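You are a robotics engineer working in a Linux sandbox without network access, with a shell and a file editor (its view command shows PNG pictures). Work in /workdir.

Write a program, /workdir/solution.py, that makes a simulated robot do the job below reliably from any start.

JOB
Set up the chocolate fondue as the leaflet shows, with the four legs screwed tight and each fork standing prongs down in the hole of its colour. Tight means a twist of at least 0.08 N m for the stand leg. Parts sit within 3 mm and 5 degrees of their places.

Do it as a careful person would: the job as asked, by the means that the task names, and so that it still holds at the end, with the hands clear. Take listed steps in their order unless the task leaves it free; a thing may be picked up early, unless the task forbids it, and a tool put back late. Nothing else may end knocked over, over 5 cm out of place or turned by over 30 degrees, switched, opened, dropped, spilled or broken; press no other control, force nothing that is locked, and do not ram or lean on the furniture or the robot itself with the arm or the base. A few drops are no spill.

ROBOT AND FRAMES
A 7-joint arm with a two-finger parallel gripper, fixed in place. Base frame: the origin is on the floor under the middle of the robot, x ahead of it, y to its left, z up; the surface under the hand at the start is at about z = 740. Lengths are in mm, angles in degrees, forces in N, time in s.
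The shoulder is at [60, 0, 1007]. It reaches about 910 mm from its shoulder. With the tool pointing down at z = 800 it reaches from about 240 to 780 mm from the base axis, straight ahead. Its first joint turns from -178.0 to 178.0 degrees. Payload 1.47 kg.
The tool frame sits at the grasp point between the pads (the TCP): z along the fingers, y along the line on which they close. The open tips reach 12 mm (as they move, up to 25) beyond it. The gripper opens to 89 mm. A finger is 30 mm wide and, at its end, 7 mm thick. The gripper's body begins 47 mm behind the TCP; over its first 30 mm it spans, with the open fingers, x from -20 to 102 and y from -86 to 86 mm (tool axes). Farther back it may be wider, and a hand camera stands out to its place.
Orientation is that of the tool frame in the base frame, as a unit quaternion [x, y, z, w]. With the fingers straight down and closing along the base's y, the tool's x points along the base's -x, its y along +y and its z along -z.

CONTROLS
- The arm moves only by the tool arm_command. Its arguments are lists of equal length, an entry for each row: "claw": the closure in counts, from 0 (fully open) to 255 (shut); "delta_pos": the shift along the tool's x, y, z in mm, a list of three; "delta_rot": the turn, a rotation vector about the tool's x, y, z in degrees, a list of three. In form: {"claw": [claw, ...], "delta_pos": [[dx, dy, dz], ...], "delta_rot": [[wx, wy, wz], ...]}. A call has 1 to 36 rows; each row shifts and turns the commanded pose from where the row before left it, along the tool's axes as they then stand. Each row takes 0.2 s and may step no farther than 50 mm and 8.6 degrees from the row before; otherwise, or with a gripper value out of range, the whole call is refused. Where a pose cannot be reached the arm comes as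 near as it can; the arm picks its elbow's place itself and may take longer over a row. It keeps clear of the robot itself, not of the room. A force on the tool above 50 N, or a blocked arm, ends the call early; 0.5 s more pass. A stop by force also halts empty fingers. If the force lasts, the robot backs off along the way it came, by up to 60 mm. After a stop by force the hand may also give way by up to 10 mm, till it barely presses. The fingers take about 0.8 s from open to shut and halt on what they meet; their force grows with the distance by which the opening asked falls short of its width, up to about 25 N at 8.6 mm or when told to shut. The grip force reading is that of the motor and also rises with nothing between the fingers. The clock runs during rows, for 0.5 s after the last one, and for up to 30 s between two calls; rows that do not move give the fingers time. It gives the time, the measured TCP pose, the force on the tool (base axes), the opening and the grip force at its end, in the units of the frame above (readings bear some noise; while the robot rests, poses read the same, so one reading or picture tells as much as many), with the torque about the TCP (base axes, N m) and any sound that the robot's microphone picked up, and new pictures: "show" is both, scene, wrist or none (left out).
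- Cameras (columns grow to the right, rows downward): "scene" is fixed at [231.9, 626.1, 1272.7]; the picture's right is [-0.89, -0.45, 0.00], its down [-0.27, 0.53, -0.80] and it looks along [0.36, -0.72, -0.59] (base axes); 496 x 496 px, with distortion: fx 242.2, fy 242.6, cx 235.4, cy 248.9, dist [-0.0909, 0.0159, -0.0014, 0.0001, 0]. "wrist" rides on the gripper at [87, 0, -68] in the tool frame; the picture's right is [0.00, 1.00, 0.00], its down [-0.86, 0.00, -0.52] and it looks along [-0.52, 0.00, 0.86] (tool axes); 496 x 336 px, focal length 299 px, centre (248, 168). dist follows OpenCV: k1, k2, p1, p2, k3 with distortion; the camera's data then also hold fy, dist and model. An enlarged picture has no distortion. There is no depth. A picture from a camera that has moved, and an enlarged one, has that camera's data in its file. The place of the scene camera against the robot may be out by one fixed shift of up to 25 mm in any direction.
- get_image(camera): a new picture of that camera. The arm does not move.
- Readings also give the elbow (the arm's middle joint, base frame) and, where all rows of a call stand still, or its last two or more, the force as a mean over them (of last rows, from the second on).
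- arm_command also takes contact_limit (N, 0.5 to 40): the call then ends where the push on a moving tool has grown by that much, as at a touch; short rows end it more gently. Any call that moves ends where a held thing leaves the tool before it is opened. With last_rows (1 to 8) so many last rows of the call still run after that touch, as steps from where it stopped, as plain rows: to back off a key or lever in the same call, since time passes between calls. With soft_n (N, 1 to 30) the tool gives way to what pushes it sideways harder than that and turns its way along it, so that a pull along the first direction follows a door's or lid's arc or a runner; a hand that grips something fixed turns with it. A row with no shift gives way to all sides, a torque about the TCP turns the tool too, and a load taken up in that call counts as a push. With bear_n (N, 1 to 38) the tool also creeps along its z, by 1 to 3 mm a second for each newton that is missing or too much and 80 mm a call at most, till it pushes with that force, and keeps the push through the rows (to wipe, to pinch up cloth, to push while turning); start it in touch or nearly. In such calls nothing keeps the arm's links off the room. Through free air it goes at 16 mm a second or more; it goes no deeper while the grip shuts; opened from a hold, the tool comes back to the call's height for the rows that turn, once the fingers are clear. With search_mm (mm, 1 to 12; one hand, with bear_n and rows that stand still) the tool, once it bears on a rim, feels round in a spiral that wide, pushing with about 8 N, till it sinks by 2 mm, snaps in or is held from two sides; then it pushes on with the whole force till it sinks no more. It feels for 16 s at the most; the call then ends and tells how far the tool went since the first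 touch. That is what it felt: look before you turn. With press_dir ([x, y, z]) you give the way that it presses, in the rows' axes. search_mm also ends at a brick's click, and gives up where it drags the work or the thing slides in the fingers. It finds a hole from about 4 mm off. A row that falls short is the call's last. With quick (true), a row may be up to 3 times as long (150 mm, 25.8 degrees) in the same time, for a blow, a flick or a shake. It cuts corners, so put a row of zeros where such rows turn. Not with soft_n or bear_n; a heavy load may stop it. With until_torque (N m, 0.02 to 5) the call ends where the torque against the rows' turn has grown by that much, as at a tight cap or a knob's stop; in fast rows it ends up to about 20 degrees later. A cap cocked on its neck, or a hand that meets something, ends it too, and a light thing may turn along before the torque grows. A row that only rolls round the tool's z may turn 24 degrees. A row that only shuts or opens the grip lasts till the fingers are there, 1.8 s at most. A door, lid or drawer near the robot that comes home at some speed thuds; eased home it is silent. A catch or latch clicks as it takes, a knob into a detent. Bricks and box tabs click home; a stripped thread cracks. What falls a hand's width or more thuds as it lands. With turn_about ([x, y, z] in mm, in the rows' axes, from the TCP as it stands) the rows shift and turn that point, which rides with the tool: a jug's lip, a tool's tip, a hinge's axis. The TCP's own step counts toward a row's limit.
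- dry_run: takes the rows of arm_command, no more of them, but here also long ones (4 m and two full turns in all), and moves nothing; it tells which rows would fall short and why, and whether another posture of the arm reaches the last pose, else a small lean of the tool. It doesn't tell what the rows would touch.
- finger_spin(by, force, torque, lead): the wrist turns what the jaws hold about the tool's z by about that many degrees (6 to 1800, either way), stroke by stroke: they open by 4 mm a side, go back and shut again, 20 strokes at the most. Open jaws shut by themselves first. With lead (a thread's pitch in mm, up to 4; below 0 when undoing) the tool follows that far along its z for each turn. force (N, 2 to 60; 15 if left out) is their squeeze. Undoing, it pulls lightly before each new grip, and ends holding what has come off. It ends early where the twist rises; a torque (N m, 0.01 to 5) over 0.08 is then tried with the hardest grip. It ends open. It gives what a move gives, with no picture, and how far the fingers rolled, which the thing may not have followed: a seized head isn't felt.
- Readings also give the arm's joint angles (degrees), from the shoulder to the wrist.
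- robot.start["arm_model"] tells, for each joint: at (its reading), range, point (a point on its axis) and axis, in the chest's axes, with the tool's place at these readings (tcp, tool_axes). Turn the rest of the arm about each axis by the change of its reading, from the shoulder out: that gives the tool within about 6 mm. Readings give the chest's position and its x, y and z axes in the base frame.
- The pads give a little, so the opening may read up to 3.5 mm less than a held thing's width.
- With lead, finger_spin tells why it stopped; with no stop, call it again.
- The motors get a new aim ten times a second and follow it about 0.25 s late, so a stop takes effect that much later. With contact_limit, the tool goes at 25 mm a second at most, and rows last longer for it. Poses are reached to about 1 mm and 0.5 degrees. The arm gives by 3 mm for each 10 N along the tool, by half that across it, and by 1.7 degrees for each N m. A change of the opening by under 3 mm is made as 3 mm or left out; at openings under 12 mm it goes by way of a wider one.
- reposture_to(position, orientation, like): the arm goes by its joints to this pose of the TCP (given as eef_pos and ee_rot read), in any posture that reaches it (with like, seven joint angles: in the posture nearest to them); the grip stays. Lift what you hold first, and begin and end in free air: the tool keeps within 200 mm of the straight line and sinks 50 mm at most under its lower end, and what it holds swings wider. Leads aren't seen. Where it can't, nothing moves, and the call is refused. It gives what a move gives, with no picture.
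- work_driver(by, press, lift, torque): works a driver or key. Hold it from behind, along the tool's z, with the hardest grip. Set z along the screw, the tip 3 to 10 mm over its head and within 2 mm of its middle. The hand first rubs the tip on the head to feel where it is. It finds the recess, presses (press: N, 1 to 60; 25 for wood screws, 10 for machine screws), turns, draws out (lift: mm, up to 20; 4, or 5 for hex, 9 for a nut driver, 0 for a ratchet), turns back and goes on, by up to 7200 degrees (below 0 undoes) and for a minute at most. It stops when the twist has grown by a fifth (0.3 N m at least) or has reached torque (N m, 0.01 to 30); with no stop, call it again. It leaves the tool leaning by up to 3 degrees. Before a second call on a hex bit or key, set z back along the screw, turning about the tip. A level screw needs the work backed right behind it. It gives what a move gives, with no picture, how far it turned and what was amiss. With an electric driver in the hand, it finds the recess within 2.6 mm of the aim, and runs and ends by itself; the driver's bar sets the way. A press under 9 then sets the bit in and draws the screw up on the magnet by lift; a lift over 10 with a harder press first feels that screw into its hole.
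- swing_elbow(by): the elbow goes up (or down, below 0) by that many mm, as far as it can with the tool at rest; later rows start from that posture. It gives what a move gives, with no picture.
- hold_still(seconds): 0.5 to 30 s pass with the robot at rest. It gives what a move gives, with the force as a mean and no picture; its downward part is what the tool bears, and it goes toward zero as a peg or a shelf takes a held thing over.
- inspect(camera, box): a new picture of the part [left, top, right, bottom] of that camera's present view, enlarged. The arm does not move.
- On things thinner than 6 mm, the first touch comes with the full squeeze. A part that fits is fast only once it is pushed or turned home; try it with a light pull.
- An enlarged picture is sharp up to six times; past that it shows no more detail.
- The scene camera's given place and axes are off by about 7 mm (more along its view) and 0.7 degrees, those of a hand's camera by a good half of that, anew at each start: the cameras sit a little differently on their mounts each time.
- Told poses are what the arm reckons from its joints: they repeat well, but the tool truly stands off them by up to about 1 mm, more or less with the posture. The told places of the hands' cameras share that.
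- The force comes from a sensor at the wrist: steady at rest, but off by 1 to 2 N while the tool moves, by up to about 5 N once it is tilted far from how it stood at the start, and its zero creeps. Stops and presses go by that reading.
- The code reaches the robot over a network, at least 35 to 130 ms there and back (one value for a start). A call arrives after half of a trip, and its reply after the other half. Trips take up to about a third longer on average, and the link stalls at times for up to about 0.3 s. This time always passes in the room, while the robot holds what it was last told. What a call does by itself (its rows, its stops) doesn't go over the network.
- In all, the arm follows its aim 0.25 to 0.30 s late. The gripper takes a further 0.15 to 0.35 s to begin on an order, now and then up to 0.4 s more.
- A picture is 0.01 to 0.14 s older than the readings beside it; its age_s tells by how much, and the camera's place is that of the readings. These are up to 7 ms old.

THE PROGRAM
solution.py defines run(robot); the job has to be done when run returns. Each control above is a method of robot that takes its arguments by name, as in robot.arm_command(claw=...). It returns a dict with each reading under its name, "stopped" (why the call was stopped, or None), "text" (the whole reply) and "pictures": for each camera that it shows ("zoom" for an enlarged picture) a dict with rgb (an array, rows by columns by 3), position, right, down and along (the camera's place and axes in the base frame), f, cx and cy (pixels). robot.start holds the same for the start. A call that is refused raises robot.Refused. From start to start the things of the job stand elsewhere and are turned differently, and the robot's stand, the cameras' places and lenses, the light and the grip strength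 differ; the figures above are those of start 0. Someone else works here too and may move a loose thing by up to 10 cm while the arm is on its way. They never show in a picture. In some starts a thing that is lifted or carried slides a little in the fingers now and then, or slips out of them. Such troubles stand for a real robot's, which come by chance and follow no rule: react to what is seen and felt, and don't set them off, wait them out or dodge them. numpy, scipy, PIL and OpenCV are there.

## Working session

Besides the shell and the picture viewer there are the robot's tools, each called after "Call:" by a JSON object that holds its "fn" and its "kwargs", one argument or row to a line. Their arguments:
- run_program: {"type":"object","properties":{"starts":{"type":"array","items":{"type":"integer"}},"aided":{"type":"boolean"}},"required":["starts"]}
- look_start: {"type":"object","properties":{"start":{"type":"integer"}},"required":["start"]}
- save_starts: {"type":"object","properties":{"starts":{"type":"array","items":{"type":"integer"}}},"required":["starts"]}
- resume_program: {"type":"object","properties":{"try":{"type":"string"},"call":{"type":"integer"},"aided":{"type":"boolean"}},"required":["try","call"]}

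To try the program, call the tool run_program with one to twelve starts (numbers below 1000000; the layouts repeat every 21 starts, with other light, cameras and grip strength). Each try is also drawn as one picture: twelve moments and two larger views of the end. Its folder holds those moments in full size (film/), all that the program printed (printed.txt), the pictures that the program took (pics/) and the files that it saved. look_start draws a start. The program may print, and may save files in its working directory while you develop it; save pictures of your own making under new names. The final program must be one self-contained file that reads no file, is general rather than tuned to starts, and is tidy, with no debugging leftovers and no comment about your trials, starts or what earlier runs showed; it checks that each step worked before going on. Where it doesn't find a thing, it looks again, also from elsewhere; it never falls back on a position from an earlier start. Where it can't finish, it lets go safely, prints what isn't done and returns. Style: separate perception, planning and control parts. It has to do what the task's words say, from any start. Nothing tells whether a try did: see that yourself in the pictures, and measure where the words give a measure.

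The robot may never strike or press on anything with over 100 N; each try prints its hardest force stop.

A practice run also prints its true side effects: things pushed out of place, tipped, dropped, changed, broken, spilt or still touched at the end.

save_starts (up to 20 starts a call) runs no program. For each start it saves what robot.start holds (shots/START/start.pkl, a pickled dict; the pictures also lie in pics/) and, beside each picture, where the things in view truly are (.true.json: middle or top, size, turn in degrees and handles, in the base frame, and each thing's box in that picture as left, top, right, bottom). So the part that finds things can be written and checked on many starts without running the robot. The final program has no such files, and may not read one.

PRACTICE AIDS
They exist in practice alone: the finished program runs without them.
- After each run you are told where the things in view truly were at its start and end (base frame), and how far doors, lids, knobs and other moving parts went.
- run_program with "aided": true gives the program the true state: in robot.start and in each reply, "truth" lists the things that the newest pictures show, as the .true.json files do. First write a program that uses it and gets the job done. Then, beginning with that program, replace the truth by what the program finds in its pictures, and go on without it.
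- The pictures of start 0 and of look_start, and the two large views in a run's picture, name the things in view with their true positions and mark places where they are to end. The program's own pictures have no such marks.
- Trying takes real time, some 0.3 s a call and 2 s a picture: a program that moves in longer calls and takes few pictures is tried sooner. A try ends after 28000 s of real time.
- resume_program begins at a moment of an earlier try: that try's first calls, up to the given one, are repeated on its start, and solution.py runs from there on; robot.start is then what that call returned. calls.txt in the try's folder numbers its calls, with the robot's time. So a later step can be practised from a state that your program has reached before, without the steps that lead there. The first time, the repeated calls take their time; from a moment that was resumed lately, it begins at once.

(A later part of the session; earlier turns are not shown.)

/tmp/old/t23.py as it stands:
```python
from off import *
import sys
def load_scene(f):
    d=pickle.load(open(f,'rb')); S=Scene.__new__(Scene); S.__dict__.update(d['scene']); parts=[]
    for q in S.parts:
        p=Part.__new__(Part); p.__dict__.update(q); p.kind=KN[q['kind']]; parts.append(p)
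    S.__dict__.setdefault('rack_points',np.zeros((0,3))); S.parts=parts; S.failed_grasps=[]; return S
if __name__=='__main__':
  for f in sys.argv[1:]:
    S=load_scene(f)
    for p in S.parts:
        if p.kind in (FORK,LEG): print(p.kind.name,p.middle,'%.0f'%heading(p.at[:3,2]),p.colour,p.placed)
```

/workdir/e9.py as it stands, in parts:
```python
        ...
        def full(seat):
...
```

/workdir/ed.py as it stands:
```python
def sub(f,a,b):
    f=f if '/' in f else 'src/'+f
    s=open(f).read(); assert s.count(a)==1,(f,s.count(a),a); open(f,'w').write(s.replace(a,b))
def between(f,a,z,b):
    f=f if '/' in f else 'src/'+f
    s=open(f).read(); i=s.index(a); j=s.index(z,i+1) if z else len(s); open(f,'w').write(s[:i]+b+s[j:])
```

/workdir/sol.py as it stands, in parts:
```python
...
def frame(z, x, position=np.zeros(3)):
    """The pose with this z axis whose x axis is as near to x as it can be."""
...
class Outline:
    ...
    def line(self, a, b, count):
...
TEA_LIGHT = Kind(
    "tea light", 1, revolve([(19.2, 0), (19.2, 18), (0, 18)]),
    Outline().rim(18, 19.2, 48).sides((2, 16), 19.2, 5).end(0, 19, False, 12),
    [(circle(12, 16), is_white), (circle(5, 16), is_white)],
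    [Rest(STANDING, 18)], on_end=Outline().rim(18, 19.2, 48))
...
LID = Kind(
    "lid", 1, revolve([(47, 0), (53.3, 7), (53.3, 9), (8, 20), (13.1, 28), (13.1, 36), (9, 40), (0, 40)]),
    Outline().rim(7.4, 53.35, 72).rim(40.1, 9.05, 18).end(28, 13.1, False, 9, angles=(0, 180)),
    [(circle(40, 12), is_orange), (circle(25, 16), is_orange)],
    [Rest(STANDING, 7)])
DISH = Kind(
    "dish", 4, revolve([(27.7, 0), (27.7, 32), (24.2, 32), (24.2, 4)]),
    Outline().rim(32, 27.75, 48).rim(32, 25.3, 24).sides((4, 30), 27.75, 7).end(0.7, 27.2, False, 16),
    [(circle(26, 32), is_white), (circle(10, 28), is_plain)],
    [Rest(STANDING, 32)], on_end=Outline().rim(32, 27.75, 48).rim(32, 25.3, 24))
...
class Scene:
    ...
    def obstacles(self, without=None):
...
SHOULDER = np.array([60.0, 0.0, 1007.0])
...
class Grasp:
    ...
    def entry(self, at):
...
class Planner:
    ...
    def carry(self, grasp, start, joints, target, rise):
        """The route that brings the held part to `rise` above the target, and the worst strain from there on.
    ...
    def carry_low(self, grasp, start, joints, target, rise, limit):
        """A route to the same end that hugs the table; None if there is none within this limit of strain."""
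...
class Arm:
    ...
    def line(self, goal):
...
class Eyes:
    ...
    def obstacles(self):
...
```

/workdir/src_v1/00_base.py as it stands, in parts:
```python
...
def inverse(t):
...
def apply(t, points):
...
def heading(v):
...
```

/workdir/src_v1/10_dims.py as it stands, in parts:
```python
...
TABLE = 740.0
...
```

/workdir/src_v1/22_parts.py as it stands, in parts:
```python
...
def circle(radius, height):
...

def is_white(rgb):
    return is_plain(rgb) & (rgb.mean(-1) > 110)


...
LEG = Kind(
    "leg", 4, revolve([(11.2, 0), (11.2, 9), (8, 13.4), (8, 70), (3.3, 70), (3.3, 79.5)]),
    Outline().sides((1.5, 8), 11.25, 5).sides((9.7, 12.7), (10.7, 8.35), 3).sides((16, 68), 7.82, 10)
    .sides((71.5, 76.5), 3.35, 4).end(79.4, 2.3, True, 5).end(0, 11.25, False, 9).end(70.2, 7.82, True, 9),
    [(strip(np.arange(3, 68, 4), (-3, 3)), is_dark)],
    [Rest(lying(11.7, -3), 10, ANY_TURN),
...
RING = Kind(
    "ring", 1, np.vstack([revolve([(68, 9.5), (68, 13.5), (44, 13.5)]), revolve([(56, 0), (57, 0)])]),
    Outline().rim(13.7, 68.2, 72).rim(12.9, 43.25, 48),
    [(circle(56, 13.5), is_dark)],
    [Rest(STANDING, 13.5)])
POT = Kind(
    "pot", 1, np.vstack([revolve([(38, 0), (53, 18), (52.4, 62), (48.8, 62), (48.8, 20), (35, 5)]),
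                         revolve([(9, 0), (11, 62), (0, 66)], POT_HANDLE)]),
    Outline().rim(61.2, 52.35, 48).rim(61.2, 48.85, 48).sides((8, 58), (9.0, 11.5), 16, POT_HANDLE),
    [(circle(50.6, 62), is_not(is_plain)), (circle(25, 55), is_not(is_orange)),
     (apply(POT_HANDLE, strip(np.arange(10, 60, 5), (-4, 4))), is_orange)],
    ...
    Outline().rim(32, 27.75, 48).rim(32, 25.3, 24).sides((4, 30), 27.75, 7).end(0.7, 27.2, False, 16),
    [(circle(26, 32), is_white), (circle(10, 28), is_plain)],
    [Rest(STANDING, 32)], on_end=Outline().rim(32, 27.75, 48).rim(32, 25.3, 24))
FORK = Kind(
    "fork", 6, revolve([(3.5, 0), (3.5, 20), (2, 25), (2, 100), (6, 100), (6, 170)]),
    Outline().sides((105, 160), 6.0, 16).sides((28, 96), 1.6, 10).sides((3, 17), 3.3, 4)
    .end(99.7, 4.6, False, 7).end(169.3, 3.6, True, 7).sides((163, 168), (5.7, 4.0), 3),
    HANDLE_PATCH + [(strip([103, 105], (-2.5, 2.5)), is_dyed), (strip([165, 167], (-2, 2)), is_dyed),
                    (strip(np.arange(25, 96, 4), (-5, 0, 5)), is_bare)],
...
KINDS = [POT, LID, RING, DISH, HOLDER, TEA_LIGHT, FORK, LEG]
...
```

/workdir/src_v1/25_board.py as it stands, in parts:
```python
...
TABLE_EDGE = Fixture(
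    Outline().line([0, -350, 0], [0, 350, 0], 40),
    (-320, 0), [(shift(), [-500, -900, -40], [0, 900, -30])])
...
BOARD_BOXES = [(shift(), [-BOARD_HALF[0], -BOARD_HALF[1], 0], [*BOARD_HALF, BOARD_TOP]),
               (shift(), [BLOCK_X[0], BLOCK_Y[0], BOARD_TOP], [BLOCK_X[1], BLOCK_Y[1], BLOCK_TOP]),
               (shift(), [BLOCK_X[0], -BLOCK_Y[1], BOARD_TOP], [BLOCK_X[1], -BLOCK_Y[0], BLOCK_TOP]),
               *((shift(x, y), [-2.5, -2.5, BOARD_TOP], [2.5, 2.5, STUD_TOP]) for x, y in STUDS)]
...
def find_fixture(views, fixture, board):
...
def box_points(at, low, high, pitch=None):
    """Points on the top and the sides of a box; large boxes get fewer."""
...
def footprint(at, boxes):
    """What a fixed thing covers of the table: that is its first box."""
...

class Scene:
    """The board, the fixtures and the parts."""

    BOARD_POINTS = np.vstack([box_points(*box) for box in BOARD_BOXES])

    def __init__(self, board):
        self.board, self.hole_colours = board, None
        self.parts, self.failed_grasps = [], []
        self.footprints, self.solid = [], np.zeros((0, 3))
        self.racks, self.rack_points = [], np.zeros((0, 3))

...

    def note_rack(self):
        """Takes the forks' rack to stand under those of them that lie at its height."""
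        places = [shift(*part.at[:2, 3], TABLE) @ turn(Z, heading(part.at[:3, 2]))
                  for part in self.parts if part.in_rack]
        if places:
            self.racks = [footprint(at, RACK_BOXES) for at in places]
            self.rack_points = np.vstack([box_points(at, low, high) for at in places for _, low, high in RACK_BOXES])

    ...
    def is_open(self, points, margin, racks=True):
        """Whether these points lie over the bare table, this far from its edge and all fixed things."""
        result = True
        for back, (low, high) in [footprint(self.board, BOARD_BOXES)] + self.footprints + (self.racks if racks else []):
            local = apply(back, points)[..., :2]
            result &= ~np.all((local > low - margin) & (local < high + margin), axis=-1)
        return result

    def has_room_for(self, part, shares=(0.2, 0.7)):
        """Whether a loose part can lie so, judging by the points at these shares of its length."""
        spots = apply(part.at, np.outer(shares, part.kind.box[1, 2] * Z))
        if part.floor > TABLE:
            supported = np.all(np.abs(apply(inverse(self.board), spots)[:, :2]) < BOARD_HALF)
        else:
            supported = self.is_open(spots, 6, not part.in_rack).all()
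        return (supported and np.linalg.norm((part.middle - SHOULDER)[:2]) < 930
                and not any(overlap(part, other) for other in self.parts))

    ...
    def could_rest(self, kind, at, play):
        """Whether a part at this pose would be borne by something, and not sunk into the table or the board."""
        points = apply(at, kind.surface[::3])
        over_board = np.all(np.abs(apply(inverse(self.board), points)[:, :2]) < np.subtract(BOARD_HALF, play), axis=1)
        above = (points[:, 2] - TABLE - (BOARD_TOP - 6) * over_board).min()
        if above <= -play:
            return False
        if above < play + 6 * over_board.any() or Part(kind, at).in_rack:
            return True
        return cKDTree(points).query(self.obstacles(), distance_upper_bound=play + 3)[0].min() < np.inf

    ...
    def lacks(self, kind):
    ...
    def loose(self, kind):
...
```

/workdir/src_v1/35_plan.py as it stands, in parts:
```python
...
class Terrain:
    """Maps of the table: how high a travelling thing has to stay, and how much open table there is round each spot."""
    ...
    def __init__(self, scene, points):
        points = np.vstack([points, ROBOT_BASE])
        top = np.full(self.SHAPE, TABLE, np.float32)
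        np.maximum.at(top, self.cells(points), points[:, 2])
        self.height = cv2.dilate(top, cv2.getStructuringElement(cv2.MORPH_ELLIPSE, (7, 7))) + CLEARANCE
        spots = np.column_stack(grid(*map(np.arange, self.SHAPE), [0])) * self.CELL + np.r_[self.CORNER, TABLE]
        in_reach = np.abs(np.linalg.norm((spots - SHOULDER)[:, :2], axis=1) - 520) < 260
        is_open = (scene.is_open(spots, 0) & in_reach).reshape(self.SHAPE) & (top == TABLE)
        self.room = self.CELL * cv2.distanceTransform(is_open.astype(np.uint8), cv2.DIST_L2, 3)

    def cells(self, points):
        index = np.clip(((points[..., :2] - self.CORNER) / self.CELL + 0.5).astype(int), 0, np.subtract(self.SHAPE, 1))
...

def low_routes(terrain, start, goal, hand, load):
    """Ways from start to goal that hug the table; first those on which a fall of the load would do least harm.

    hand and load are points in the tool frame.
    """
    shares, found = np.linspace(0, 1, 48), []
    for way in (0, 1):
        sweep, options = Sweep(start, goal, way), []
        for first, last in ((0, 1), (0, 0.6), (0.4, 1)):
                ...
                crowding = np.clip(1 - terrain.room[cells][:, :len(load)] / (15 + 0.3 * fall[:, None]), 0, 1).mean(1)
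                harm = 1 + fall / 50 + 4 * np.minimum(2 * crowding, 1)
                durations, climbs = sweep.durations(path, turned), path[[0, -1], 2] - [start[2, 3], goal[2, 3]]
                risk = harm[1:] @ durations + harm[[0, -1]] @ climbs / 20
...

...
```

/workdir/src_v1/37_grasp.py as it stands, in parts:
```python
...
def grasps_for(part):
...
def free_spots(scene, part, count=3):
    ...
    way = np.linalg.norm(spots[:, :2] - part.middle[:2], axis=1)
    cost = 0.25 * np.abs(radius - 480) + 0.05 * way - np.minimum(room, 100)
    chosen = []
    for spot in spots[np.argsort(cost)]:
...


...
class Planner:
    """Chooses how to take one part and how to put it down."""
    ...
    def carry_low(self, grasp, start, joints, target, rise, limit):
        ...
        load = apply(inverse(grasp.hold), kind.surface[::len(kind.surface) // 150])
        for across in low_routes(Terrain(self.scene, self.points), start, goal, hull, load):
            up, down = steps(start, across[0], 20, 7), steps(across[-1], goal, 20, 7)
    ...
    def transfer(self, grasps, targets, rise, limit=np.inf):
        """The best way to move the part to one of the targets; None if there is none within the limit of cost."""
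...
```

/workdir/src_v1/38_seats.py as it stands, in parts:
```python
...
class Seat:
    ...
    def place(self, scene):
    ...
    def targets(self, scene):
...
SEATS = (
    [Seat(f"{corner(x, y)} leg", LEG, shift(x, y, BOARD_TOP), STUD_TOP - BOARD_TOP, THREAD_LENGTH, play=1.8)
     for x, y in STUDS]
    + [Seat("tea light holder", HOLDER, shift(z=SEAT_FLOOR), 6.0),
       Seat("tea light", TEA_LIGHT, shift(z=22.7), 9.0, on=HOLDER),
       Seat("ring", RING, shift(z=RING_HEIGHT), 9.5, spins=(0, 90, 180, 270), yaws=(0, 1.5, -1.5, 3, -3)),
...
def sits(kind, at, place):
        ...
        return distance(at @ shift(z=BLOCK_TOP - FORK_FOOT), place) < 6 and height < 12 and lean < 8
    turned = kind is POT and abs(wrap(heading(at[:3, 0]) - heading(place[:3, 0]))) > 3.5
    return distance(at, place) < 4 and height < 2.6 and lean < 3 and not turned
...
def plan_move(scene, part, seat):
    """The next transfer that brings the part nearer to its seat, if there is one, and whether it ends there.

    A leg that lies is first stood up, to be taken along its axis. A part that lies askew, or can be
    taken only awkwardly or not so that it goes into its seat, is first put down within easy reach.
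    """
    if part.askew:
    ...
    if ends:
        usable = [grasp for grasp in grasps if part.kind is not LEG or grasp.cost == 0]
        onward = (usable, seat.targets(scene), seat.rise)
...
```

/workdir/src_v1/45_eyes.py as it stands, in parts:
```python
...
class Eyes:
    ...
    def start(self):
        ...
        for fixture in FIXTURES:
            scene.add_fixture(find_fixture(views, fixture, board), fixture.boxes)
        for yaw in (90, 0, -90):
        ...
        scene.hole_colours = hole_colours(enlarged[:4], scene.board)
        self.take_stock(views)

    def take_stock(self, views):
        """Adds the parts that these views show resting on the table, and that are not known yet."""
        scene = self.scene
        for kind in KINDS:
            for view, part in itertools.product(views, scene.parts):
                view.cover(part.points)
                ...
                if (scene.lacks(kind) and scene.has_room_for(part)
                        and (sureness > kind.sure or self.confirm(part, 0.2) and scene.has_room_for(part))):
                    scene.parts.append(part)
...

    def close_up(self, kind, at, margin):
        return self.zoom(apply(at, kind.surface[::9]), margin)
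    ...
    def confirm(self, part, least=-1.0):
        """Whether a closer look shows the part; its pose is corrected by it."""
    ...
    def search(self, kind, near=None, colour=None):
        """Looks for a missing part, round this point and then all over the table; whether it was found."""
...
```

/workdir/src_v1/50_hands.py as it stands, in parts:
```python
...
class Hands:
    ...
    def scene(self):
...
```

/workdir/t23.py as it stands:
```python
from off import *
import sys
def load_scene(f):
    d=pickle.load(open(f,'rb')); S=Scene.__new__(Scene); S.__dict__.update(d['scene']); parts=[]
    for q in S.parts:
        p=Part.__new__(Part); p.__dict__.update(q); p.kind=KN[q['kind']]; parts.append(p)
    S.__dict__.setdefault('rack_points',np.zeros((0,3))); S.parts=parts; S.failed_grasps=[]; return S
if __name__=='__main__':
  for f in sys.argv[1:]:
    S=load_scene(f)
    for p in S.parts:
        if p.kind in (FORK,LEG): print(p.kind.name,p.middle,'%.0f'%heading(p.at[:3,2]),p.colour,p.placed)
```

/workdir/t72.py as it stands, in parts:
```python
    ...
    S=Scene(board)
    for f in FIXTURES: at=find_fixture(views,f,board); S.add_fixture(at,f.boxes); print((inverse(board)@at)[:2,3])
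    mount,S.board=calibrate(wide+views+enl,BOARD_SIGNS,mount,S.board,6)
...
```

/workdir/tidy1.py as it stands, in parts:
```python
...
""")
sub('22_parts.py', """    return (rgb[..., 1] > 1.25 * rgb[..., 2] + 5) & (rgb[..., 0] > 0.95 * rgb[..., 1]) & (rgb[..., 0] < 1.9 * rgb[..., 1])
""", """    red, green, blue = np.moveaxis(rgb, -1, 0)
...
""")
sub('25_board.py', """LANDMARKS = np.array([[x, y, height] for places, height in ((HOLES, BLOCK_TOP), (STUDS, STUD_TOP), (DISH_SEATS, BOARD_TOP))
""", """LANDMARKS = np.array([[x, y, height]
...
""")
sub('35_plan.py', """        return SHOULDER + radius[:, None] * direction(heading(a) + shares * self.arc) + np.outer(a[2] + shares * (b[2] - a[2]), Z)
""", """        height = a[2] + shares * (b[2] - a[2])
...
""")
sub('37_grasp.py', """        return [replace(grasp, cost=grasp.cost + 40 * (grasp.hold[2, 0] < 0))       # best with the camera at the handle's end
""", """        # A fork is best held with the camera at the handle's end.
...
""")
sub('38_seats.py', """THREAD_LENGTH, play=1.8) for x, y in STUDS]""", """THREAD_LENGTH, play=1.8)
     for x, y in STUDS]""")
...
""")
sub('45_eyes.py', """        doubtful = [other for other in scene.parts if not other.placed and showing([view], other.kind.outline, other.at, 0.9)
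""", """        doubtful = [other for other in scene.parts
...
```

```bash
cd /workdir && cat > p20.py <<'E'
from ed import *
sub('22_parts.py','''def is_white(rgb):''','''def is_dull(rgb):
    return np.ptp(rgb, axis=-1) < 0.5 * rgb.max(-1) + 10


def is_white(rgb):''')
sub('22_parts.py','(circle(10, 28), is_plain)],','(circle(10, 28), is_dull)],')
sub('25_board.py','''class Scene:
''','''def covered(points, footprints, margin):
    """Whether these points lie over one of the footprints, or within this margin of it."""
    places = [(apply(back, points)[..., :2], low, high) for back, (low, high) in footprints]
    return np.any([np.all((at > low - margin) & (at < high + margin), axis=-1) for at, low, high in places], axis=0)


class Scene:
''')
between('25_board.py','        self.footprints, self.solid = [], np.zeros((0, 3))','    def note_rack','''        self.footprints, self.solid, self.edge = [], np.zeros((0, 3)), None
        self.racks, self.rack_points = [], np.zeros((0, 3))

    def add_fixture(self, fixture, at):
        self.solid = np.vstack([self.solid] + [box_points(at @ t, low, high) for t, low, high in fixture.boxes])
        self.footprints.append(footprint(at, fixture.boxes))
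        if fixture is TABLE_EDGE:
            self.edge = at

''')
between('25_board.py','        result = True\n        for back','    def has_room_for','''        footprints = [footprint(self.board, BOARD_BOXES)] + self.footprints + (self.racks if racks else [])
        return ~covered(points, footprints, margin)

    def from_edge(self, points):
        """How far these points lie from the table's edge."""
        return apply(inverse(self.edge), points)[..., 0]

''')
sub('25_board.py','''"""Whether a part at this pose would be borne by something, and not sunk into the table or the board."""''','''"""Whether a part at this pose would be borne by something, and not sunk into the table or a thing on it."""''')
sub('25_board.py','        if above <= -play:\n','        if above <= -play or covered(apply(at, kind.middle), self.footprints, -25):\n')
sub('45_eyes.py','scene.add_fixture(find_fixture(views, fixture, board), fixture.boxes)','scene.add_fixture(fixture, find_fixture(views, fixture, board))')
sub('45_eyes.py','''        self.take_stock(views)

''','''        self.take_stock(views)
        for kind in KINDS:
            with suppress(Trouble):
                while kind is not FORK and scene.lacks(kind) and self.search(kind):
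                    pass

''')
sub('35_plan.py','''        self.room = self.CELL * cv2.distanceTransform(is_open.astype(np.uint8), cv2.DIST_L2, 3)
''','''        self.room = self.CELL * cv2.distanceTransform(is_open.astype(np.uint8), cv2.DIST_L2, 3)
        self.from_edge = scene.from_edge(spots).reshape(self.SHAPE)
''')
sub('35_plan.py','''                harm = 1 + fall / 50 + 4 * np.minimum(2 * crowding, 1)
''','''                brink = np.clip(1 - terrain.from_edge[cells][:, :len(load)].mean(1) / (100 + fall), 0, 1)
                harm = 1 + fall / 50 + 4 * np.minimum(2 * crowding, 1) + 12 * brink
''')
sub('37_grasp.py','''    cost = 0.25 * np.abs(radius - 480) + 0.05 * way - np.minimum(room, 100)
''','''    brink = np.maximum(140 - scene.from_edge(spots), 0)
    cost = 0.25 * np.abs(radius - 480) + 0.05 * way + 0.4 * brink - np.minimum(room, 100)
''')
sub('38_seats.py','''heading(place[:3, 0]))) > 3.5''','''heading(place[:3, 0]))) > 3''')
sub('38_seats.py','if part.kind is not LEG or grasp.cost == 0]','if part.kind not in (LEG, POT) or grasp.cost == 0]')
E
python3 p20.py && python3 build.py && sed -i "s/S.__dict__.setdefault('rack_points',np.zeros((0,3)));/S.__dict__.setdefault('rack_points',np.zeros((0,3))); S.__dict__.setdefault('edge',inverse(S.footprints[-1][0]));/" t23.py && cat off.py | head -40 && python3 t73.py; ls runs | sed 's/_start.*//' | uniq -c | tail -12; ls runs/028_start163/*.state | head -30
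```

```text
import pickle,glob,time,os
from sol import *
np.set_printoptions(precision=2,suppress=True,linewidth=170)
DS=[f'runs/008_start{i}' for i in range(10)]+[f'runs/009_start{i}' for i in range(10,20)]
def loadv(f,mount=None):
    p=pickle.load(open(f,'rb')); return View(p,mount,pose(p['tool'][1],p['tool'][0]),p['width'])
def truth(d): return pickle.load(open(d+'/truth.pkl','rb'))
def draw(view,items,gamma=0.7,sc=1):
    im=(255*(view.rgb/255)**gamma).astype(np.uint8)[:,:,::-1].copy()
    im[view.clear<.5]=(im[view.clear<.5]*[1,0.8,0.8]+[25,0,0]).clip(0,255)
    if sc!=1: im=cv2.resize(im,None,fx=sc,fy=sc,interpolation=cv2.INTER_CUBIC)
    for o,t in items:
        uv,n,s,seen=o.in_picture(t,view)
        for p in uv[seen]: cv2.circle(im,tuple(int(round(((x+.5)*sc-.5)*8)) for x in p),7,(0,255,0),-1,shift=3)
    return im
def tile(ims,cols,f='v/a.png'):
    h=max(i.shape[0] for i in ims);w=max(i.shape[1] for i in ims)
    M=np.zeros((-(-len(ims)//cols)*h,cols*w,3),np.uint8)
    for k,i in enumerate(ims): M[k//cols*h:k//cols*h+i.shape[0],k%cols*w:k%cols*w+i.shape[1]]=i
    cv2.imwrite(f,M)
def rims(V,c,rr,zz,n=6,thr=0.35):
    out=[]
    H=np.zeros((len(rr),len(zz)))
    for i,r in enumerate(rr):
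        o=Outline().rim(0,r,48); P=c@shift(z=zz); tot=0;cnt=0
        for v in V:
            uv,nr,sc,seen=o.in_picture(P,v)
            g=np.sqrt(np.mean((sample(v.tone,uv+nr)-sample(v.tone,uv-nr))**2,-1)); tot=tot+(np.sqrt(g)*seen).sum(-1); cnt=cnt+seen.sum(-1)
        H[i]=tot/np.maximum(cnt,1)
    pk=np.argwhere((H>=cv2.dilate(H,np.ones((7,7)))))
    pk=sorted(map(tuple,pk),key=lambda p:-H[p])[:n]
    return [(round(float(rr[i]),2),round(float(zz[j]),2),round(float(H[i,j]),2)) for i,j in pk]
KN={k.name:k for k in KINDS}
def kv(f):
    p=pickle.load(open(f,'rb')); v=View.__new__(View); v.__dict__.update(p['view']); v.rgb=v.rgb.astype(np.float32); v.tone=np.log(v.rgb+10); v.clear=v.clear.astype(np.float32); v.items=p['items']; v.truth=p['truth']; return v
def outline_of(n,t): return BOARD_SIGNS if n=='board' else KN[n].outline_at(t)
068_zoom (-27.5, 582.5) [-26.77 581.58] 0.7871926423056009 0.7500281562603325 0.7500281562603325 [np.float64(1.0), np.float64(1.0)] [array([252.75, 248.73, 239.99], dtype=float32), array([76.62, 64.26, 47.04], dtype=float32)]
072_zoom (269.6, 302.6) [269.95 302.82] 0.7510981018725583 0.7547569976557946 0.7547569976557946 [np.float64(1.0), np.float64(1.0)] [array([243.41, 233.77, 218.91], dtype=float32), array([68.06, 56.35, 38.3 ], dtype=float32)]
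      8 018
      1 019
      2 020
     10 021
     12 022
      3 023
     12 024
     12 025
     12 026
     12 027
     12 028
     12 029
runs/028_start163/s1031.state
runs/028_start163/s1077.state
runs/028_start163/s1134.state
runs/028_start163/s1195.state
runs/028_start163/s1242.state
runs/028_start163/s1293.state
runs/028_start163/s1347.state
runs/028_start163/s149.state
runs/028_start163/s359.state
runs/028_start163/s496.state
runs/028_start163/s615.state
runs/028_start163/s658.state
runs/028_start163/s67.state
runs/028_start163/s694.state
runs/028_start163/s742.state
runs/028_start163/s861.state
runs/028_start163/s904.state
runs/028_start163/s947.state
runs/028_start163/s987.state
```

```bash
cd /workdir && nproc && cat > t74.py <<'E'
from t23 import *
from multiprocessing import Pool
def one(run):
    st=sorted(glob.glob(run+'/s*.state'),key=lambda f:int(f.split('/s')[-1][:-6]))
    for f in st:
        S=load_scene(f)
        if any(p.kind is RING and p.placed for p in S.parts) and S.loose(POT):
            part=S.loose(POT)[0]; seat=SEATS[7]; t=time.time(); out=[]
            for k in range(3):
                plan,ends=plan_move(S,part,seat)
                if plan is None: out.append('NONE'); break
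                out.append('%s cost %.0f grasp %.0f'%(ends,plan.cost,plan.grasp.cost))
                if ends: break
                part.at=plan.target; part.moves+=1
            return run,part.middle,out,round(time.time()-t,1)
    return run,None
if __name__=='__main__':
    with Pool(3) as P:
        for r in P.imap(one,sorted(glob.glob('runs/02[5678]_*'))): print(*r,flush=True)
E
timeout 550 python3 t74.py
```

```text
2
runs/025_start1001 None
runs/025_start1002 None
runs/025_start1003 None
runs/025_start1004 None
runs/025_start123 [ 668.93 -216.91  771.  ] ['True cost 23 grasp 0'] 0.7
runs/025_start124 [724.67 238.33 771.  ] ['True cost 23 grasp 0'] 0.5
runs/025_start152 [626.82 316.93 771.  ] ['True cost 22 grasp 0'] 0.5
runs/025_start153 [610.13 173.23 771.  ] ['True cost 15 grasp 0'] 0.6
runs/025_start154 [ 689.63 -204.14  771.  ] ['True cost 17 grasp 0'] 0.6
runs/025_start3003 None
runs/025_start3004 None
runs/025_start3005 None
runs/026_start2001 None
runs/026_start2002 None
runs/026_start2003 None
runs/026_start2004 None
runs/026_start2005 None
runs/026_start2006 None
runs/026_start2007 None
runs/026_start2008 None
runs/026_start2009 None
runs/026_start2010 None
runs/026_start2011 None
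runs/026_start2012 None
runs/027_start2013 None
runs/027_start2014 None
runs/027_start2015 None
runs/027_start2016 None
runs/027_start2017 None
runs/027_start2018 None
runs/027_start2019 None
runs/027_start2020 None
runs/027_start2021 None
runs/027_start2022 None
runs/027_start2023 None
runs/027_start2024 None
runs/028_start156 [591.36 136.31 771.  ] ['False cost 31 grasp 24', 'True cost 19 grasp 0'] 3.5
runs/028_start157 [782.73 228.63 771.  ] ['True cost 49 grasp 0'] 0.4
runs/028_start158 [ 341.94 -619.13  771.  ] ['True cost 21 grasp 0'] 0.5
runs/028_start159 [ 671.85 -297.16  771.  ] ['True cost 24 grasp 0'] 0.6
runs/028_start160 [ 668.51 -317.53  771.  ] ['True cost 24 grasp 0'] 0.6
runs/028_start161 [646.97 294.69 771.  ] ['True cost 23 grasp 0'] 0.7
runs/028_start162 [ 593.02 -198.93  771.  ] ['True cost 24 grasp 0'] 0.6
runs/028_start163 [657.04 151.14 771.  ] ['False cost 42 grasp 38', 'True cost 31 grasp 0'] 2.3
runs/028_start164 [ 663.68 -309.24  771.  ] ['True cost 23 grasp 0'] 0.6
runs/028_start165 [ 664.07 -220.83  771.  ] ['True cost 22 grasp 0'] 0.8
runs/028_start166 [724.95 238.41 771.  ] ['True cost 24 grasp 0'] 0.4
runs/028_start167 [692.65 180.23 771.  ] ['True cost 21 grasp 0'] 0.6
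```

```bash
cd /workdir && sed -i "s/runs\/02\[5678\]_\*/runs\/02[1234]_*/; s/for r in P.imap(one,\(.*\)): print(\*r,flush=True)/for r in P.imap(one,\1):\n            if r[1] is not None: print(int(r[0].split('start')[1])%21,*r,flush=True)/" t74.py && timeout 550 python3 t74.py | sort -n
```

```text
3 runs/021_start108 [ 746.57 -118.96  771.  ] ['True cost 14 grasp 0'] 0.3
4 runs/021_start109 [809.54 246.64 771.  ] ['True cost 64 grasp 0'] 0.6
8 runs/021_start113 [671.27 276.09 771.  ] ['True cost 24 grasp 0'] 0.5
10 runs/021_start115 [781.84 228.75 771.  ] ['True cost 50 grasp 0'] 0.4
11 runs/021_start116 [ 341.79 -621.21  771.  ] ['True cost 20 grasp 0'] 0.5
13 runs/021_start118 [ 664.7  -316.56  771.  ] ['True cost 23 grasp 0'] 0.7
14 runs/021_start119 [646.67 292.08 771.  ] ['True cost 23 grasp 0'] 0.6
15 runs/021_start120 [ 598.03 -198.48  771.  ] ['True cost 25 grasp 0'] 0.4
```

```bash
cd /workdir && cat > t75.py <<'E'
from t23 import *
from multiprocessing import Pool
def first_states():
    out={}
    for run in sorted(glob.glob('runs/0[12]*_start*')):
        st=sorted(glob.glob(run+'/s*.state'),key=lambda f:int(f.split('/s')[-1][:-6]))
        for f in st[:1]:
            try:
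                S=load_scene(f)
            except Exception as e: continue
            if len(S.parts)==19 and not any(p.placed for p in S.parts): out[int(run.split('start')[1])%21]=f
    return out
def one(a):
    lay,f=a; S=load_scene(f)
    for p in S.parts:
        for k,v in dict(floor=TABLE,askew=False,moves=0,keyed=False).items(): p.__dict__.setdefault(k,v)
    for seat in SEATS[:7]:
        p=S.loose(seat.kind)[0]; p.at=seat.place(S); p.placed=True
    part=S.loose(POT)[0]; seat=SEATS[7]; t=time.time(); out=[]; m=part.middle
    for k in range(3):
        plan,ends=plan_move(S,part,seat)
        if plan is None: out.append('NONE'); break
        out.append('%s cost %.0f grasp %.0f'%(ends,plan.cost,plan.grasp.cost))
        if ends: break
        part.at=plan.target; part.moves+=1
    return lay,f,m,out,round(time.time()-t,1)
if __name__=='__main__':
    with Pool(2) as P:
        for r in P.imap(one,sorted(first_states().items())): print(*r,flush=True)
E
timeout 550 python3 t75.py
```

```text
0 runs/027_start2016/s204.state [ 666.78 -319.04  771.  ] ['True cost 24 grasp 0'] 0.4
1 runs/027_start2017/s96.state [799.63 182.   771.  ] ['True cost 32 grasp 0'] 0.4
2 runs/027_start2018/s64.state [ 691.12 -260.83  771.  ] ['True cost 24 grasp 0'] 0.4
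3 runs/027_start2019/s70.state [ 745.64 -118.76  771.  ] ['True cost 12 grasp 0'] 0.4
4 runs/027_start2020/s129.state [806.77 250.32 771.  ] ['True cost 61 grasp 0'] 0.3
5 runs/027_start2021/s67.state [630.04 320.29 771.  ] ['True cost 23 grasp 0'] 0.4
6 runs/027_start2022/s71.state [755.12 318.95 771.  ] ['False cost 31 grasp 24', 'True cost 14 grasp 0'] 2.1
7 runs/027_start2023/s100.state [ 688.66 -204.25  771.  ] ['True cost 18 grasp 0'] 0.4
8 runs/027_start2024/s71.state [672.84 276.95 771.  ] ['True cost 23 grasp 0'] 0.4
9 runs/028_start156/s65.state [756.9  316.51 771.  ] ['False cost 31 grasp 24', 'True cost 19 grasp 0'] 1.9
10 runs/028_start157/s65.state [782.73 228.63 771.  ] ['True cost 48 grasp 0'] 0.3
11 runs/028_start158/s70.state [ 341.94 -619.13  771.  ] ['True cost 21 grasp 0'] 0.4
12 runs/028_start159/s68.state [ 671.85 -297.16  771.  ] ['True cost 24 grasp 0'] 0.4
13 runs/028_start160/s69.state [ 668.51 -317.53  771.  ] ['True cost 24 grasp 0'] 0.4
14 runs/028_start161/s65.state [646.97 294.69 771.  ] ['True cost 23 grasp 0'] 0.4
15 runs/028_start162/s64.state [ 593.02 -198.93  771.  ] ['True cost 24 grasp 0'] 0.5
16 runs/028_start163/s67.state [860.52 221.46 771.  ] ['False cost 42 grasp 38', 'True cost 31 grasp 0'] 1.8
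17 runs/028_start164/s62.state [ 663.68 -309.24  771.  ] ['True cost 23 grasp 0'] 0.4
18 runs/028_start165/s68.state [ 664.07 -220.83  771.  ] ['True cost 22 grasp 0'] 0.5
19 runs/028_start166/s65.state [724.95 238.41 771.  ] ['True cost 24 grasp 0'] 0.3
20 runs/028_start167/s65.state [692.65 180.23 771.  ] ['True cost 21 grasp 0'] 0.4
```

```bash
cd /workdir && cat > t76.py <<'E'
from t75 import *
for lay,f in sorted(first_states().items()):
    if lay not in (1,4,6,9,10,16): continue
    S=load_scene(f)
    for seat in SEATS[:7]:
        p=S.loose(seat.kind)[0]; p.at=seat.place(S); p.placed=True
    part=S.loose(POT)[0]; seat=SEATS[7]
    plan=Planner(S,part).transfer(grasps_for(part),seat.targets(S),seat.rise,limit=130)
    print(lay,plan and (round(plan.cost),plan.grasp.cost))
E
python3 t76.py; ls runs/029_start178 | head; tail -30 runs/029_start178/printed.txt
```

```text
1 (32, 0.0)
4 (46, 12.0)
6 (47, 24.0)
9 (46, 12.0)
10 (33, 12.0)
16 (108, 37.5)
calls.txt
film
film.png
pics
printed.txt
solution.py
```

```bash
cd /workdir && sed -i "s/S.add_fixture(at,f.boxes)/S.add_fixture(f,at)/" t72.py && python3 t72.py | head -40 && cat > t77.py <<'E'
from t75 import *
import sol, matplotlib
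E
python3 -c "import matplotlib; print(matplotlib.__version__)"
```

```text
[128. 266.]
[ 229. -176.]
[-138.21  485.96]
[-317.   44.]
pot 0.71 [753.73 319.46 771.  ] True
pot 0.18 [252.31 582.92 771.  ] 0
lid 0.73 [384.88 204.22 760.  ] True
ring 0.62 [529.98  93.21 746.75] True
ring 0.16 [567.   553.78 746.75] 0
dish 0.74 [-27.42 582.48 756.  ] True
dish 0.72 [174.4  475.97 756.  ] True
dish 0.71 [ 31.7  495.77 756.  ] True
dish 0.62 [269.6  302.57 756.  ] True
tea light holder 0.65 [308.14 394.87 747.8 ] True
tea light holder 0.27 [220.57 590.08 747.8 ] 0
tea light holder 0.24 [129.77 672.38 747.8 ] 0
tea light holder 0.23 [ 593.01 -124.42  747.8 ] 0
tea light holder 0.22 [185.44 622.26 747.8 ] 0
tea light 0.86 [153.51 348.99 749.  ] True
tea light 0.17 [-195.63  683.82  749.  ] 0
fork 0.60 [180.7  642.29 764.  ] True
fork 0.57 [245.99 602.94 764.  ] True
fork 0.57 [212.74 621.57 764.  ] True
fork 0.57 [277.87 582.25 764.  ] True
fork 0.57 [115.04 680.65 764.  ] True
fork 0.55 [147.63 661.33 764.  ] True
fork 0.38 [903.15 227.38 764.  ] 0
fork 0.37 [952.85  45.94 764.  ] 0
fork 0.32 [762.48  88.81 764.  ] 0
fork 0.24 [ 721.97 -107.4   764.  ] 0
leg 0.45 [667.11 160.14 749.62] True
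leg 0.44 [835.21 231.28 749.62] True
leg 0.43 [655.27 438.47 749.62] True
leg 0.41 [643.39   8.07 749.62] True
leg 0.23 [617.99 322.06 749.62] 0
leg 0.21 [489.85 558.07 749.62] 0
leg 0.20 [301.63 547.45 749.62] 0
leg 0.20 [551.59 266.74 749.62] 0Traceback (most recent call last):
  File "<string>", line 1, in <module>
    import matplotlib; print(matplotlib.__version__)
    ^^^^^^^^^^^^^^^^^
ModuleNotFoundError: No module named 'matplotlib'
```

```bash
cd /workdir && cat > t77.py <<'E'
from t75 import *
import sol
S=load_scene('s174.state'); S.hole_colours=None
def px(p):
    q=apply(inverse(S.board),np.atleast_2d(p)); return np.c_[500-q[:,1],320-q[:,0]]*0.9
im=np.full((680,900,3),255,np.uint8)
ob=S.obstacles()
for p,z in zip(px(ob),ob[:,2]): cv2.circle(im,tuple(int(x) for x in p),1,(150,150,150),-1)
cv2.circle(im,tuple(int(x) for x in px(SHOULDER)[0]),20,(0,0,0),2)
e=px(apply(S.edge,np.array([[0,-600,0],[0,600,0.]]))).astype(int); cv2.line(im,tuple(e[0]),tuple(e[1]),(0,0,0),2)
print('shoulder in board',apply(inverse(S.board),SHOULDER))
real=Scene.from_edge
for colour,fe in (((255,0,0),lambda self,p:np.full(np.shape(p)[:-1],1e4)),((0,0,255),real)):
    Scene.from_edge=fe
    for part in S.loose(LEG)+S.loose(DISH)+S.loose(LID)+S.loose(RING)+S.loose(TEA_LIGHT):
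        seat=next(s for s in SEATS if s.kind is part.kind); part.keyed=True; t=time.time()
        plan,ends=plan_move(S,part,seat)
        P=Planner(S,part); start=plan.grasp.entry(part.at); rise=seat.rise if ends else 15
        c=P.carry(plan.grasp,start,plan.posture,plan.target,rise)
        r=c and P.carry_low(plan.grasp,start,plan.posture,plan.target,rise,c[1]+20)
        pts=np.array([apply(x@inverse(plan.grasp.hold),part.kind.middle) for x in (r or c[0])])
        print(part.kind.name,ends,bool(r),len(pts),'edge min %.0f start %.0f end %.0f'%(real(S,pts).min(),real(S,pts)[0],real(S,pts)[-1]),'maxz %.0f'%(pts[:,2].max()-TABLE),round(time.time()-t,1))
        cv2.polylines(im,[px(pts).astype(np.int32)],False,colour,1+(colour[0]>0))
cv2.imwrite('v/a.png',im)
E
python3 t77.py
```

```text
shoulder in board [-592.1   -22.22  267.01]
leg False True 19 edge min 179 start 267 end 179 maxz 55 5.1
leg False True 15 edge min 300 start 436 end 301 maxz 55 7.7
leg False False 24 edge min 165 start 456 end 165 maxz 110 15.5
leg False True 27 edge min 143 start 143 end 179 maxz 75 7.9
dish True True 23 edge min 76 start 76 end 335 maxz 109 3.3
dish True True 18 edge min 143 start 143 end 335 maxz 112 3.9
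dish True True 24 edge min 55 start 56 end 335 maxz 112 3.5
dish True True 19 edge min 87 start 87 end 335 maxz 112 3.2
lid True True 17 edge min 99 start 99 end 317 maxz 201 2.0
ring True True 19 edge min 123 start 123 end 317 maxz 122 2.7
tea light True True 17 edge min 38 start 38 end 317 maxz 55 1.9
leg False True 19 edge min 179 start 267 end 179 maxz 55 5.1
leg False True 15 edge min 300 start 436 end 301 maxz 55 7.3
leg False False 24 edge min 165 start 456 end 165 maxz 110 15.5
leg False True 27 edge min 143 start 143 end 179 maxz 75 9.2
dish True True 23 edge min 76 start 76 end 335 maxz 109 3.0
dish True True 18 edge min 143 start 143 end 335 maxz 112 3.6
dish True True 22 edge min 56 start 56 end 335 maxz 112 3.1
dish True True 19 edge min 87 start 87 end 335 maxz 112 3.0
lid True True 16 edge min 99 start 99 end 317 maxz 201 2.0
ring True True 19 edge min 123 start 123 end 317 maxz 122 2.6
tea light True True 17 edge min 38 start 38 end 317 maxz 55 1.9
```

View /workdir/v/a.png

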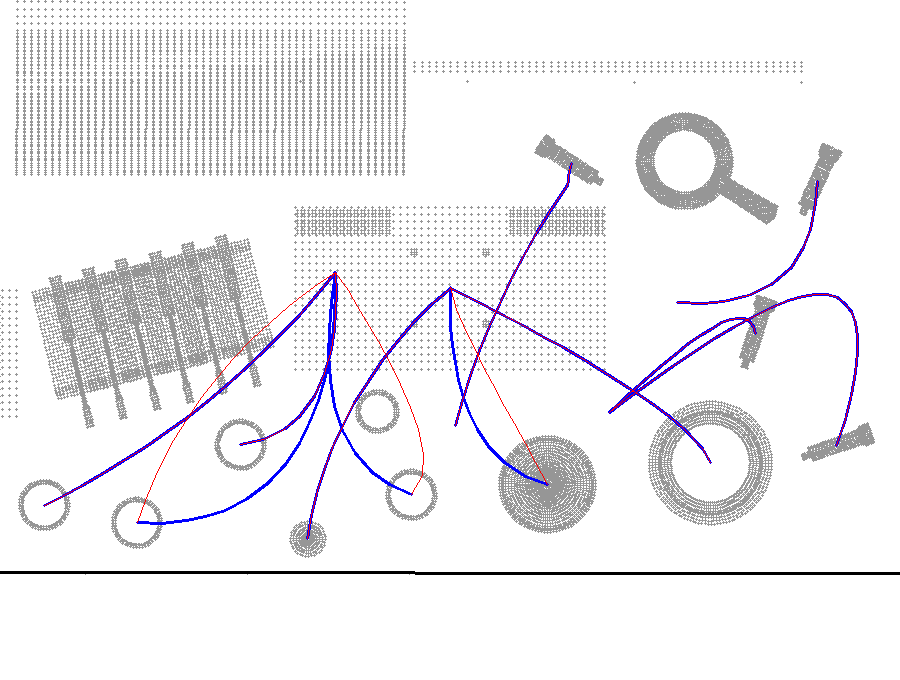

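```bash
cd /workdir && cat > p21.py <<'E'
from ed import *
sub('35_plan.py','def low_routes(terrain, start, goal, hand, load):','def low_routes(terrain, start, goal, hand, load, roll):')
sub('35_plan.py','    hand and load are points in the tool frame.\n','    hand and load are points in the tool frame; roll is how far the load may roll once it has landed.\n')
sub('35_plan.py','/ (100 + fall), 0, 1)','/ (roll + fall), 0, 1)')
sub('37_grasp.py','''        for across in low_routes(Terrain(self.scene, self.points), start, goal, hull, load):''','''        for across in low_routes(Terrain(self.scene, self.points), start, goal, hull, load, 100 if kind.is_rod else 20):''')
E
python3 p21.py && python3 build.py && awk 'length>120' sol.py && python3 t77.py | tail -11
```

```text
leg False True 19 edge min 179 start 267 end 179 maxz 55 5.3
leg False True 15 edge min 300 start 436 end 301 maxz 55 7.6
leg False False 24 edge min 165 start 456 end 165 maxz 110 15.4
leg False True 27 edge min 143 start 143 end 179 maxz 75 9.8
dish True True 23 edge min 76 start 76 end 335 maxz 109 3.4
dish True True 18 edge min 143 start 143 end 335 maxz 112 3.9
dish True True 24 edge min 55 start 56 end 335 maxz 112 3.5
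dish True True 19 edge min 87 start 87 end 335 maxz 112 3.2
lid True True 17 edge min 99 start 99 end 317 maxz 201 2.1
ring True True 19 edge min 123 start 123 end 317 maxz 122 2.7
tea light True True 17 edge min 38 start 38 end 317 maxz 55 2.0
```

View /workdir/v/a.png

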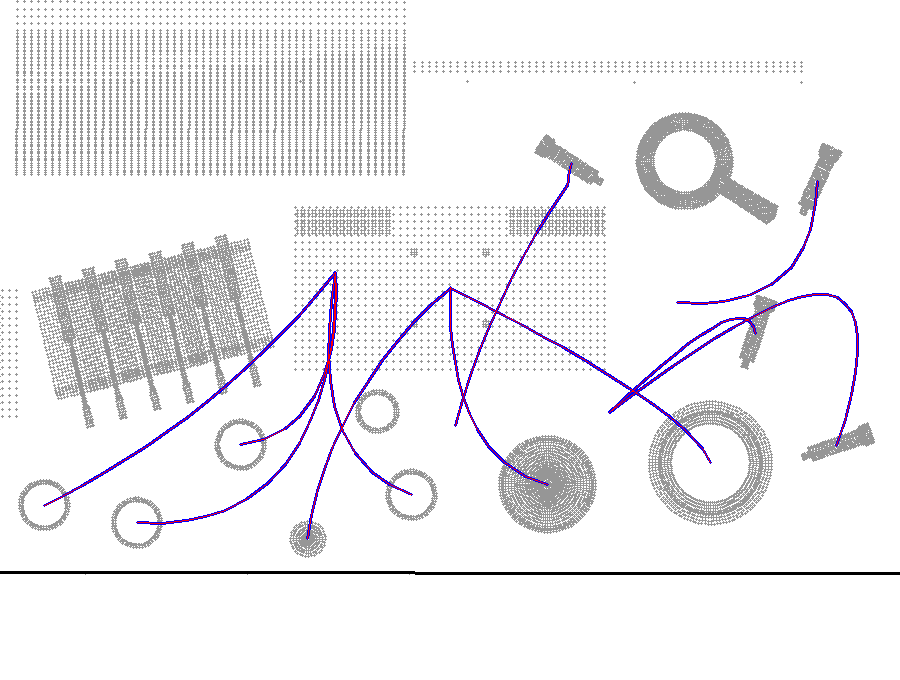

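```bash
cd /workdir && cat > p22.py <<'E'
from ed import *
sub('45_eyes.py','''        for kind in KINDS:
            with suppress(Trouble):
                while kind is not FORK and scene.lacks(kind) and self.search(kind):
                    pass
''','''        with suppress(Trouble):
            self.complete_stock()
''')
sub('45_eyes.py','''    def close_up(self''','''    def complete_stock(self):
        """Searches for parts that are still unknown and might stand in the way. The forks lie safe in their rack."""
        for kind in KINDS:
            worth_it = kind is not FORK
            while worth_it and self.scene.lacks(kind):
                worth_it = self.search(kind)

    def close_up(self''')
sub('45_eyes.py','self.confirm(part, 0.2)','self.confirm(part, 0.25)')
sub('38_seats.py','''    A leg that lies is first stood up, to be taken along its axis. A part that lies askew, or can be
    taken only awkwardly or not so that it goes into its seat, is first put down within easy reach.
''','''    A leg that lies is first stood up, to be taken along its axis. The pot is taken straight as well, since
    leaning pads turn it. A part that lies askew, or can be taken only awkwardly or not so that it goes into
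    its seat, is first put down within easy reach.
''')
E
python3 p22.py && python3 build.py final && awk 'length>120' solution.py && python3 undefined.py sol.py; python3 -c "import solution"; diff final_v1.py solution.py; cp solution.py final_v2.py
```

```text
unused globals: ['HOLE_NAMES', '_', 'corner']
unused methods: []
541a542,545
> def is_dull(rgb):
>     return np.ptp(rgb, axis=-1) < 0.5 * rgb.max(-1) + 10
> 
> 
658c662
<     [(circle(26, 32), is_white), (circle(10, 28), is_plain)],
---
>     [(circle(26, 32), is_white), (circle(10, 28), is_dull)],
1118a1123,1128
> def covered(points, footprints, margin):
>     """Whether these points lie over one of the footprints, or within this margin of it."""
>     places = [(apply(back, points)[..., :2], low, high) for back, (low, high) in footprints]
>     return np.any([np.all((at > low - margin) & (at < high + margin), axis=-1) for at, low, high in places], axis=0)
> 
> 
1127c1137
<         self.footprints, self.solid = [], np.zeros((0, 3))
---
>         self.footprints, self.solid, self.edge = [], np.zeros((0, 3)), None
1130,1132c1140,1144
<     def add_fixture(self, at, boxes):
<         self.solid = np.vstack([self.solid] + [box_points(at @ t, low, high) for t, low, high in boxes])
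<         self.footprints.append(footprint(at, boxes))
---
>     def add_fixture(self, fixture, at):
>         self.solid = np.vstack([self.solid] + [box_points(at @ t, low, high) for t, low, high in fixture.boxes])
>         self.footprints.append(footprint(at, fixture.boxes))
>         if fixture is TABLE_EDGE:
>             self.edge = at
1150,1154c1162,1167
<         result = True
<         for back, (low, high) in [footprint(self.board, BOARD_BOXES)] + self.footprints + (self.racks if racks else []):
<             local = apply(back, points)[..., :2]
<             result &= ~np.all((local > low - margin) & (local < high + margin), axis=-1)
<         return result
---
>         footprints = [footprint(self.board, BOARD_BOXES)] + self.footprints + (self.racks if racks else [])
>         return ~covered(points, footprints, margin)
> 
>     def from_edge(self, points):
>         """How far these points lie from the table's edge."""
>         return apply(inverse(self.edge), points)[..., 0]
1173c1186
<         """Whether a part at this pose would be borne by something, and not sunk into the table or the board."""
---
>         """Whether a part at this pose would be borne by something, and not sunk into the table or a thing on it."""
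1177c1190
<         if above <= -play:
---
>         if above <= -play or covered(apply(at, kind.middle), self.footprints, -25):
1629a1643
>         self.from_edge = scene.from_edge(spots).reshape(self.SHAPE)
1636c1650
< def low_routes(terrain, start, goal, hand, load):
---
> def low_routes(terrain, start, goal, hand, load, roll):
1639c1653
<     hand and load are points in the tool frame.
---
>     hand and load are points in the tool frame; roll is how far the load may roll once it has landed.
1659c1673,1674
<                 harm = 1 + fall / 50 + 4 * np.minimum(2 * crowding, 1)
---
>                 brink = np.clip(1 - terrain.from_edge[cells][:, :len(load)].mean(1) / (roll + fall), 0, 1)
>                 harm = 1 + fall / 50 + 4 * np.minimum(2 * crowding, 1) + 12 * brink
1876c1891,1892
<     cost = 0.25 * np.abs(radius - 480) + 0.05 * way - np.minimum(room, 100)
---
>     brink = np.maximum(140 - scene.from_edge(spots), 0)
>     cost = 0.25 * np.abs(radius - 480) + 0.05 * way + 0.4 * brink - np.minimum(room, 100)
1989c2005
<         for across in low_routes(Terrain(self.scene, self.points), start, goal, hull, load):
---
>         for across in low_routes(Terrain(self.scene, self.points), start, goal, hull, load, 100 if kind.is_rod else 20):
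2102c2118
<     turned = kind is POT and abs(wrap(heading(at[:3, 0]) - heading(place[:3, 0]))) > 3.5
---
>     turned = kind is POT and abs(wrap(heading(at[:3, 0]) - heading(place[:3, 0]))) > 3
2138,2139c2154,2156
<     A leg that lies is first stood up, to be taken along its axis. A part that lies askew, or can be
<     taken only awkwardly or not so that it goes into its seat, is first put down within easy reach.
---
>     A leg that lies is first stood up, to be taken along its axis. The pot is taken straight as well, since
>     leaning pads turn it. A part that lies askew, or can be taken only awkwardly or not so that it goes into
>     its seat, is first put down within easy reach.
2146c2163
<         usable = [grasp for grasp in grasps if part.kind is not LEG or grasp.cost == 0]
---
>         usable = [grasp for grasp in grasps if part.kind not in (LEG, POT) or grasp.cost == 0]
2368c2385
<             scene.add_fixture(find_fixture(views, fixture, board), fixture.boxes)
---
>             scene.add_fixture(fixture, find_fixture(views, fixture, board))
2379a2397,2398
>         with suppress(Trouble):
>             self.complete_stock()
2389c2408
<                         and (sureness > kind.sure or self.confirm(part, 0.2) and scene.has_room_for(part))):
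---
>                         and (sureness > kind.sure or self.confirm(part, 0.25) and scene.has_room_for(part))):
2391a2411,2417
> 
>     def complete_stock(self):
>         """Searches for parts that are still unknown and might stand in the way. The forks lie safe in their rack."""
>         for kind in KINDS:
>             worth_it = kind is not FORK
>             while worth_it and self.scene.lacks(kind):
>                 worth_it = self.search(kind)
```

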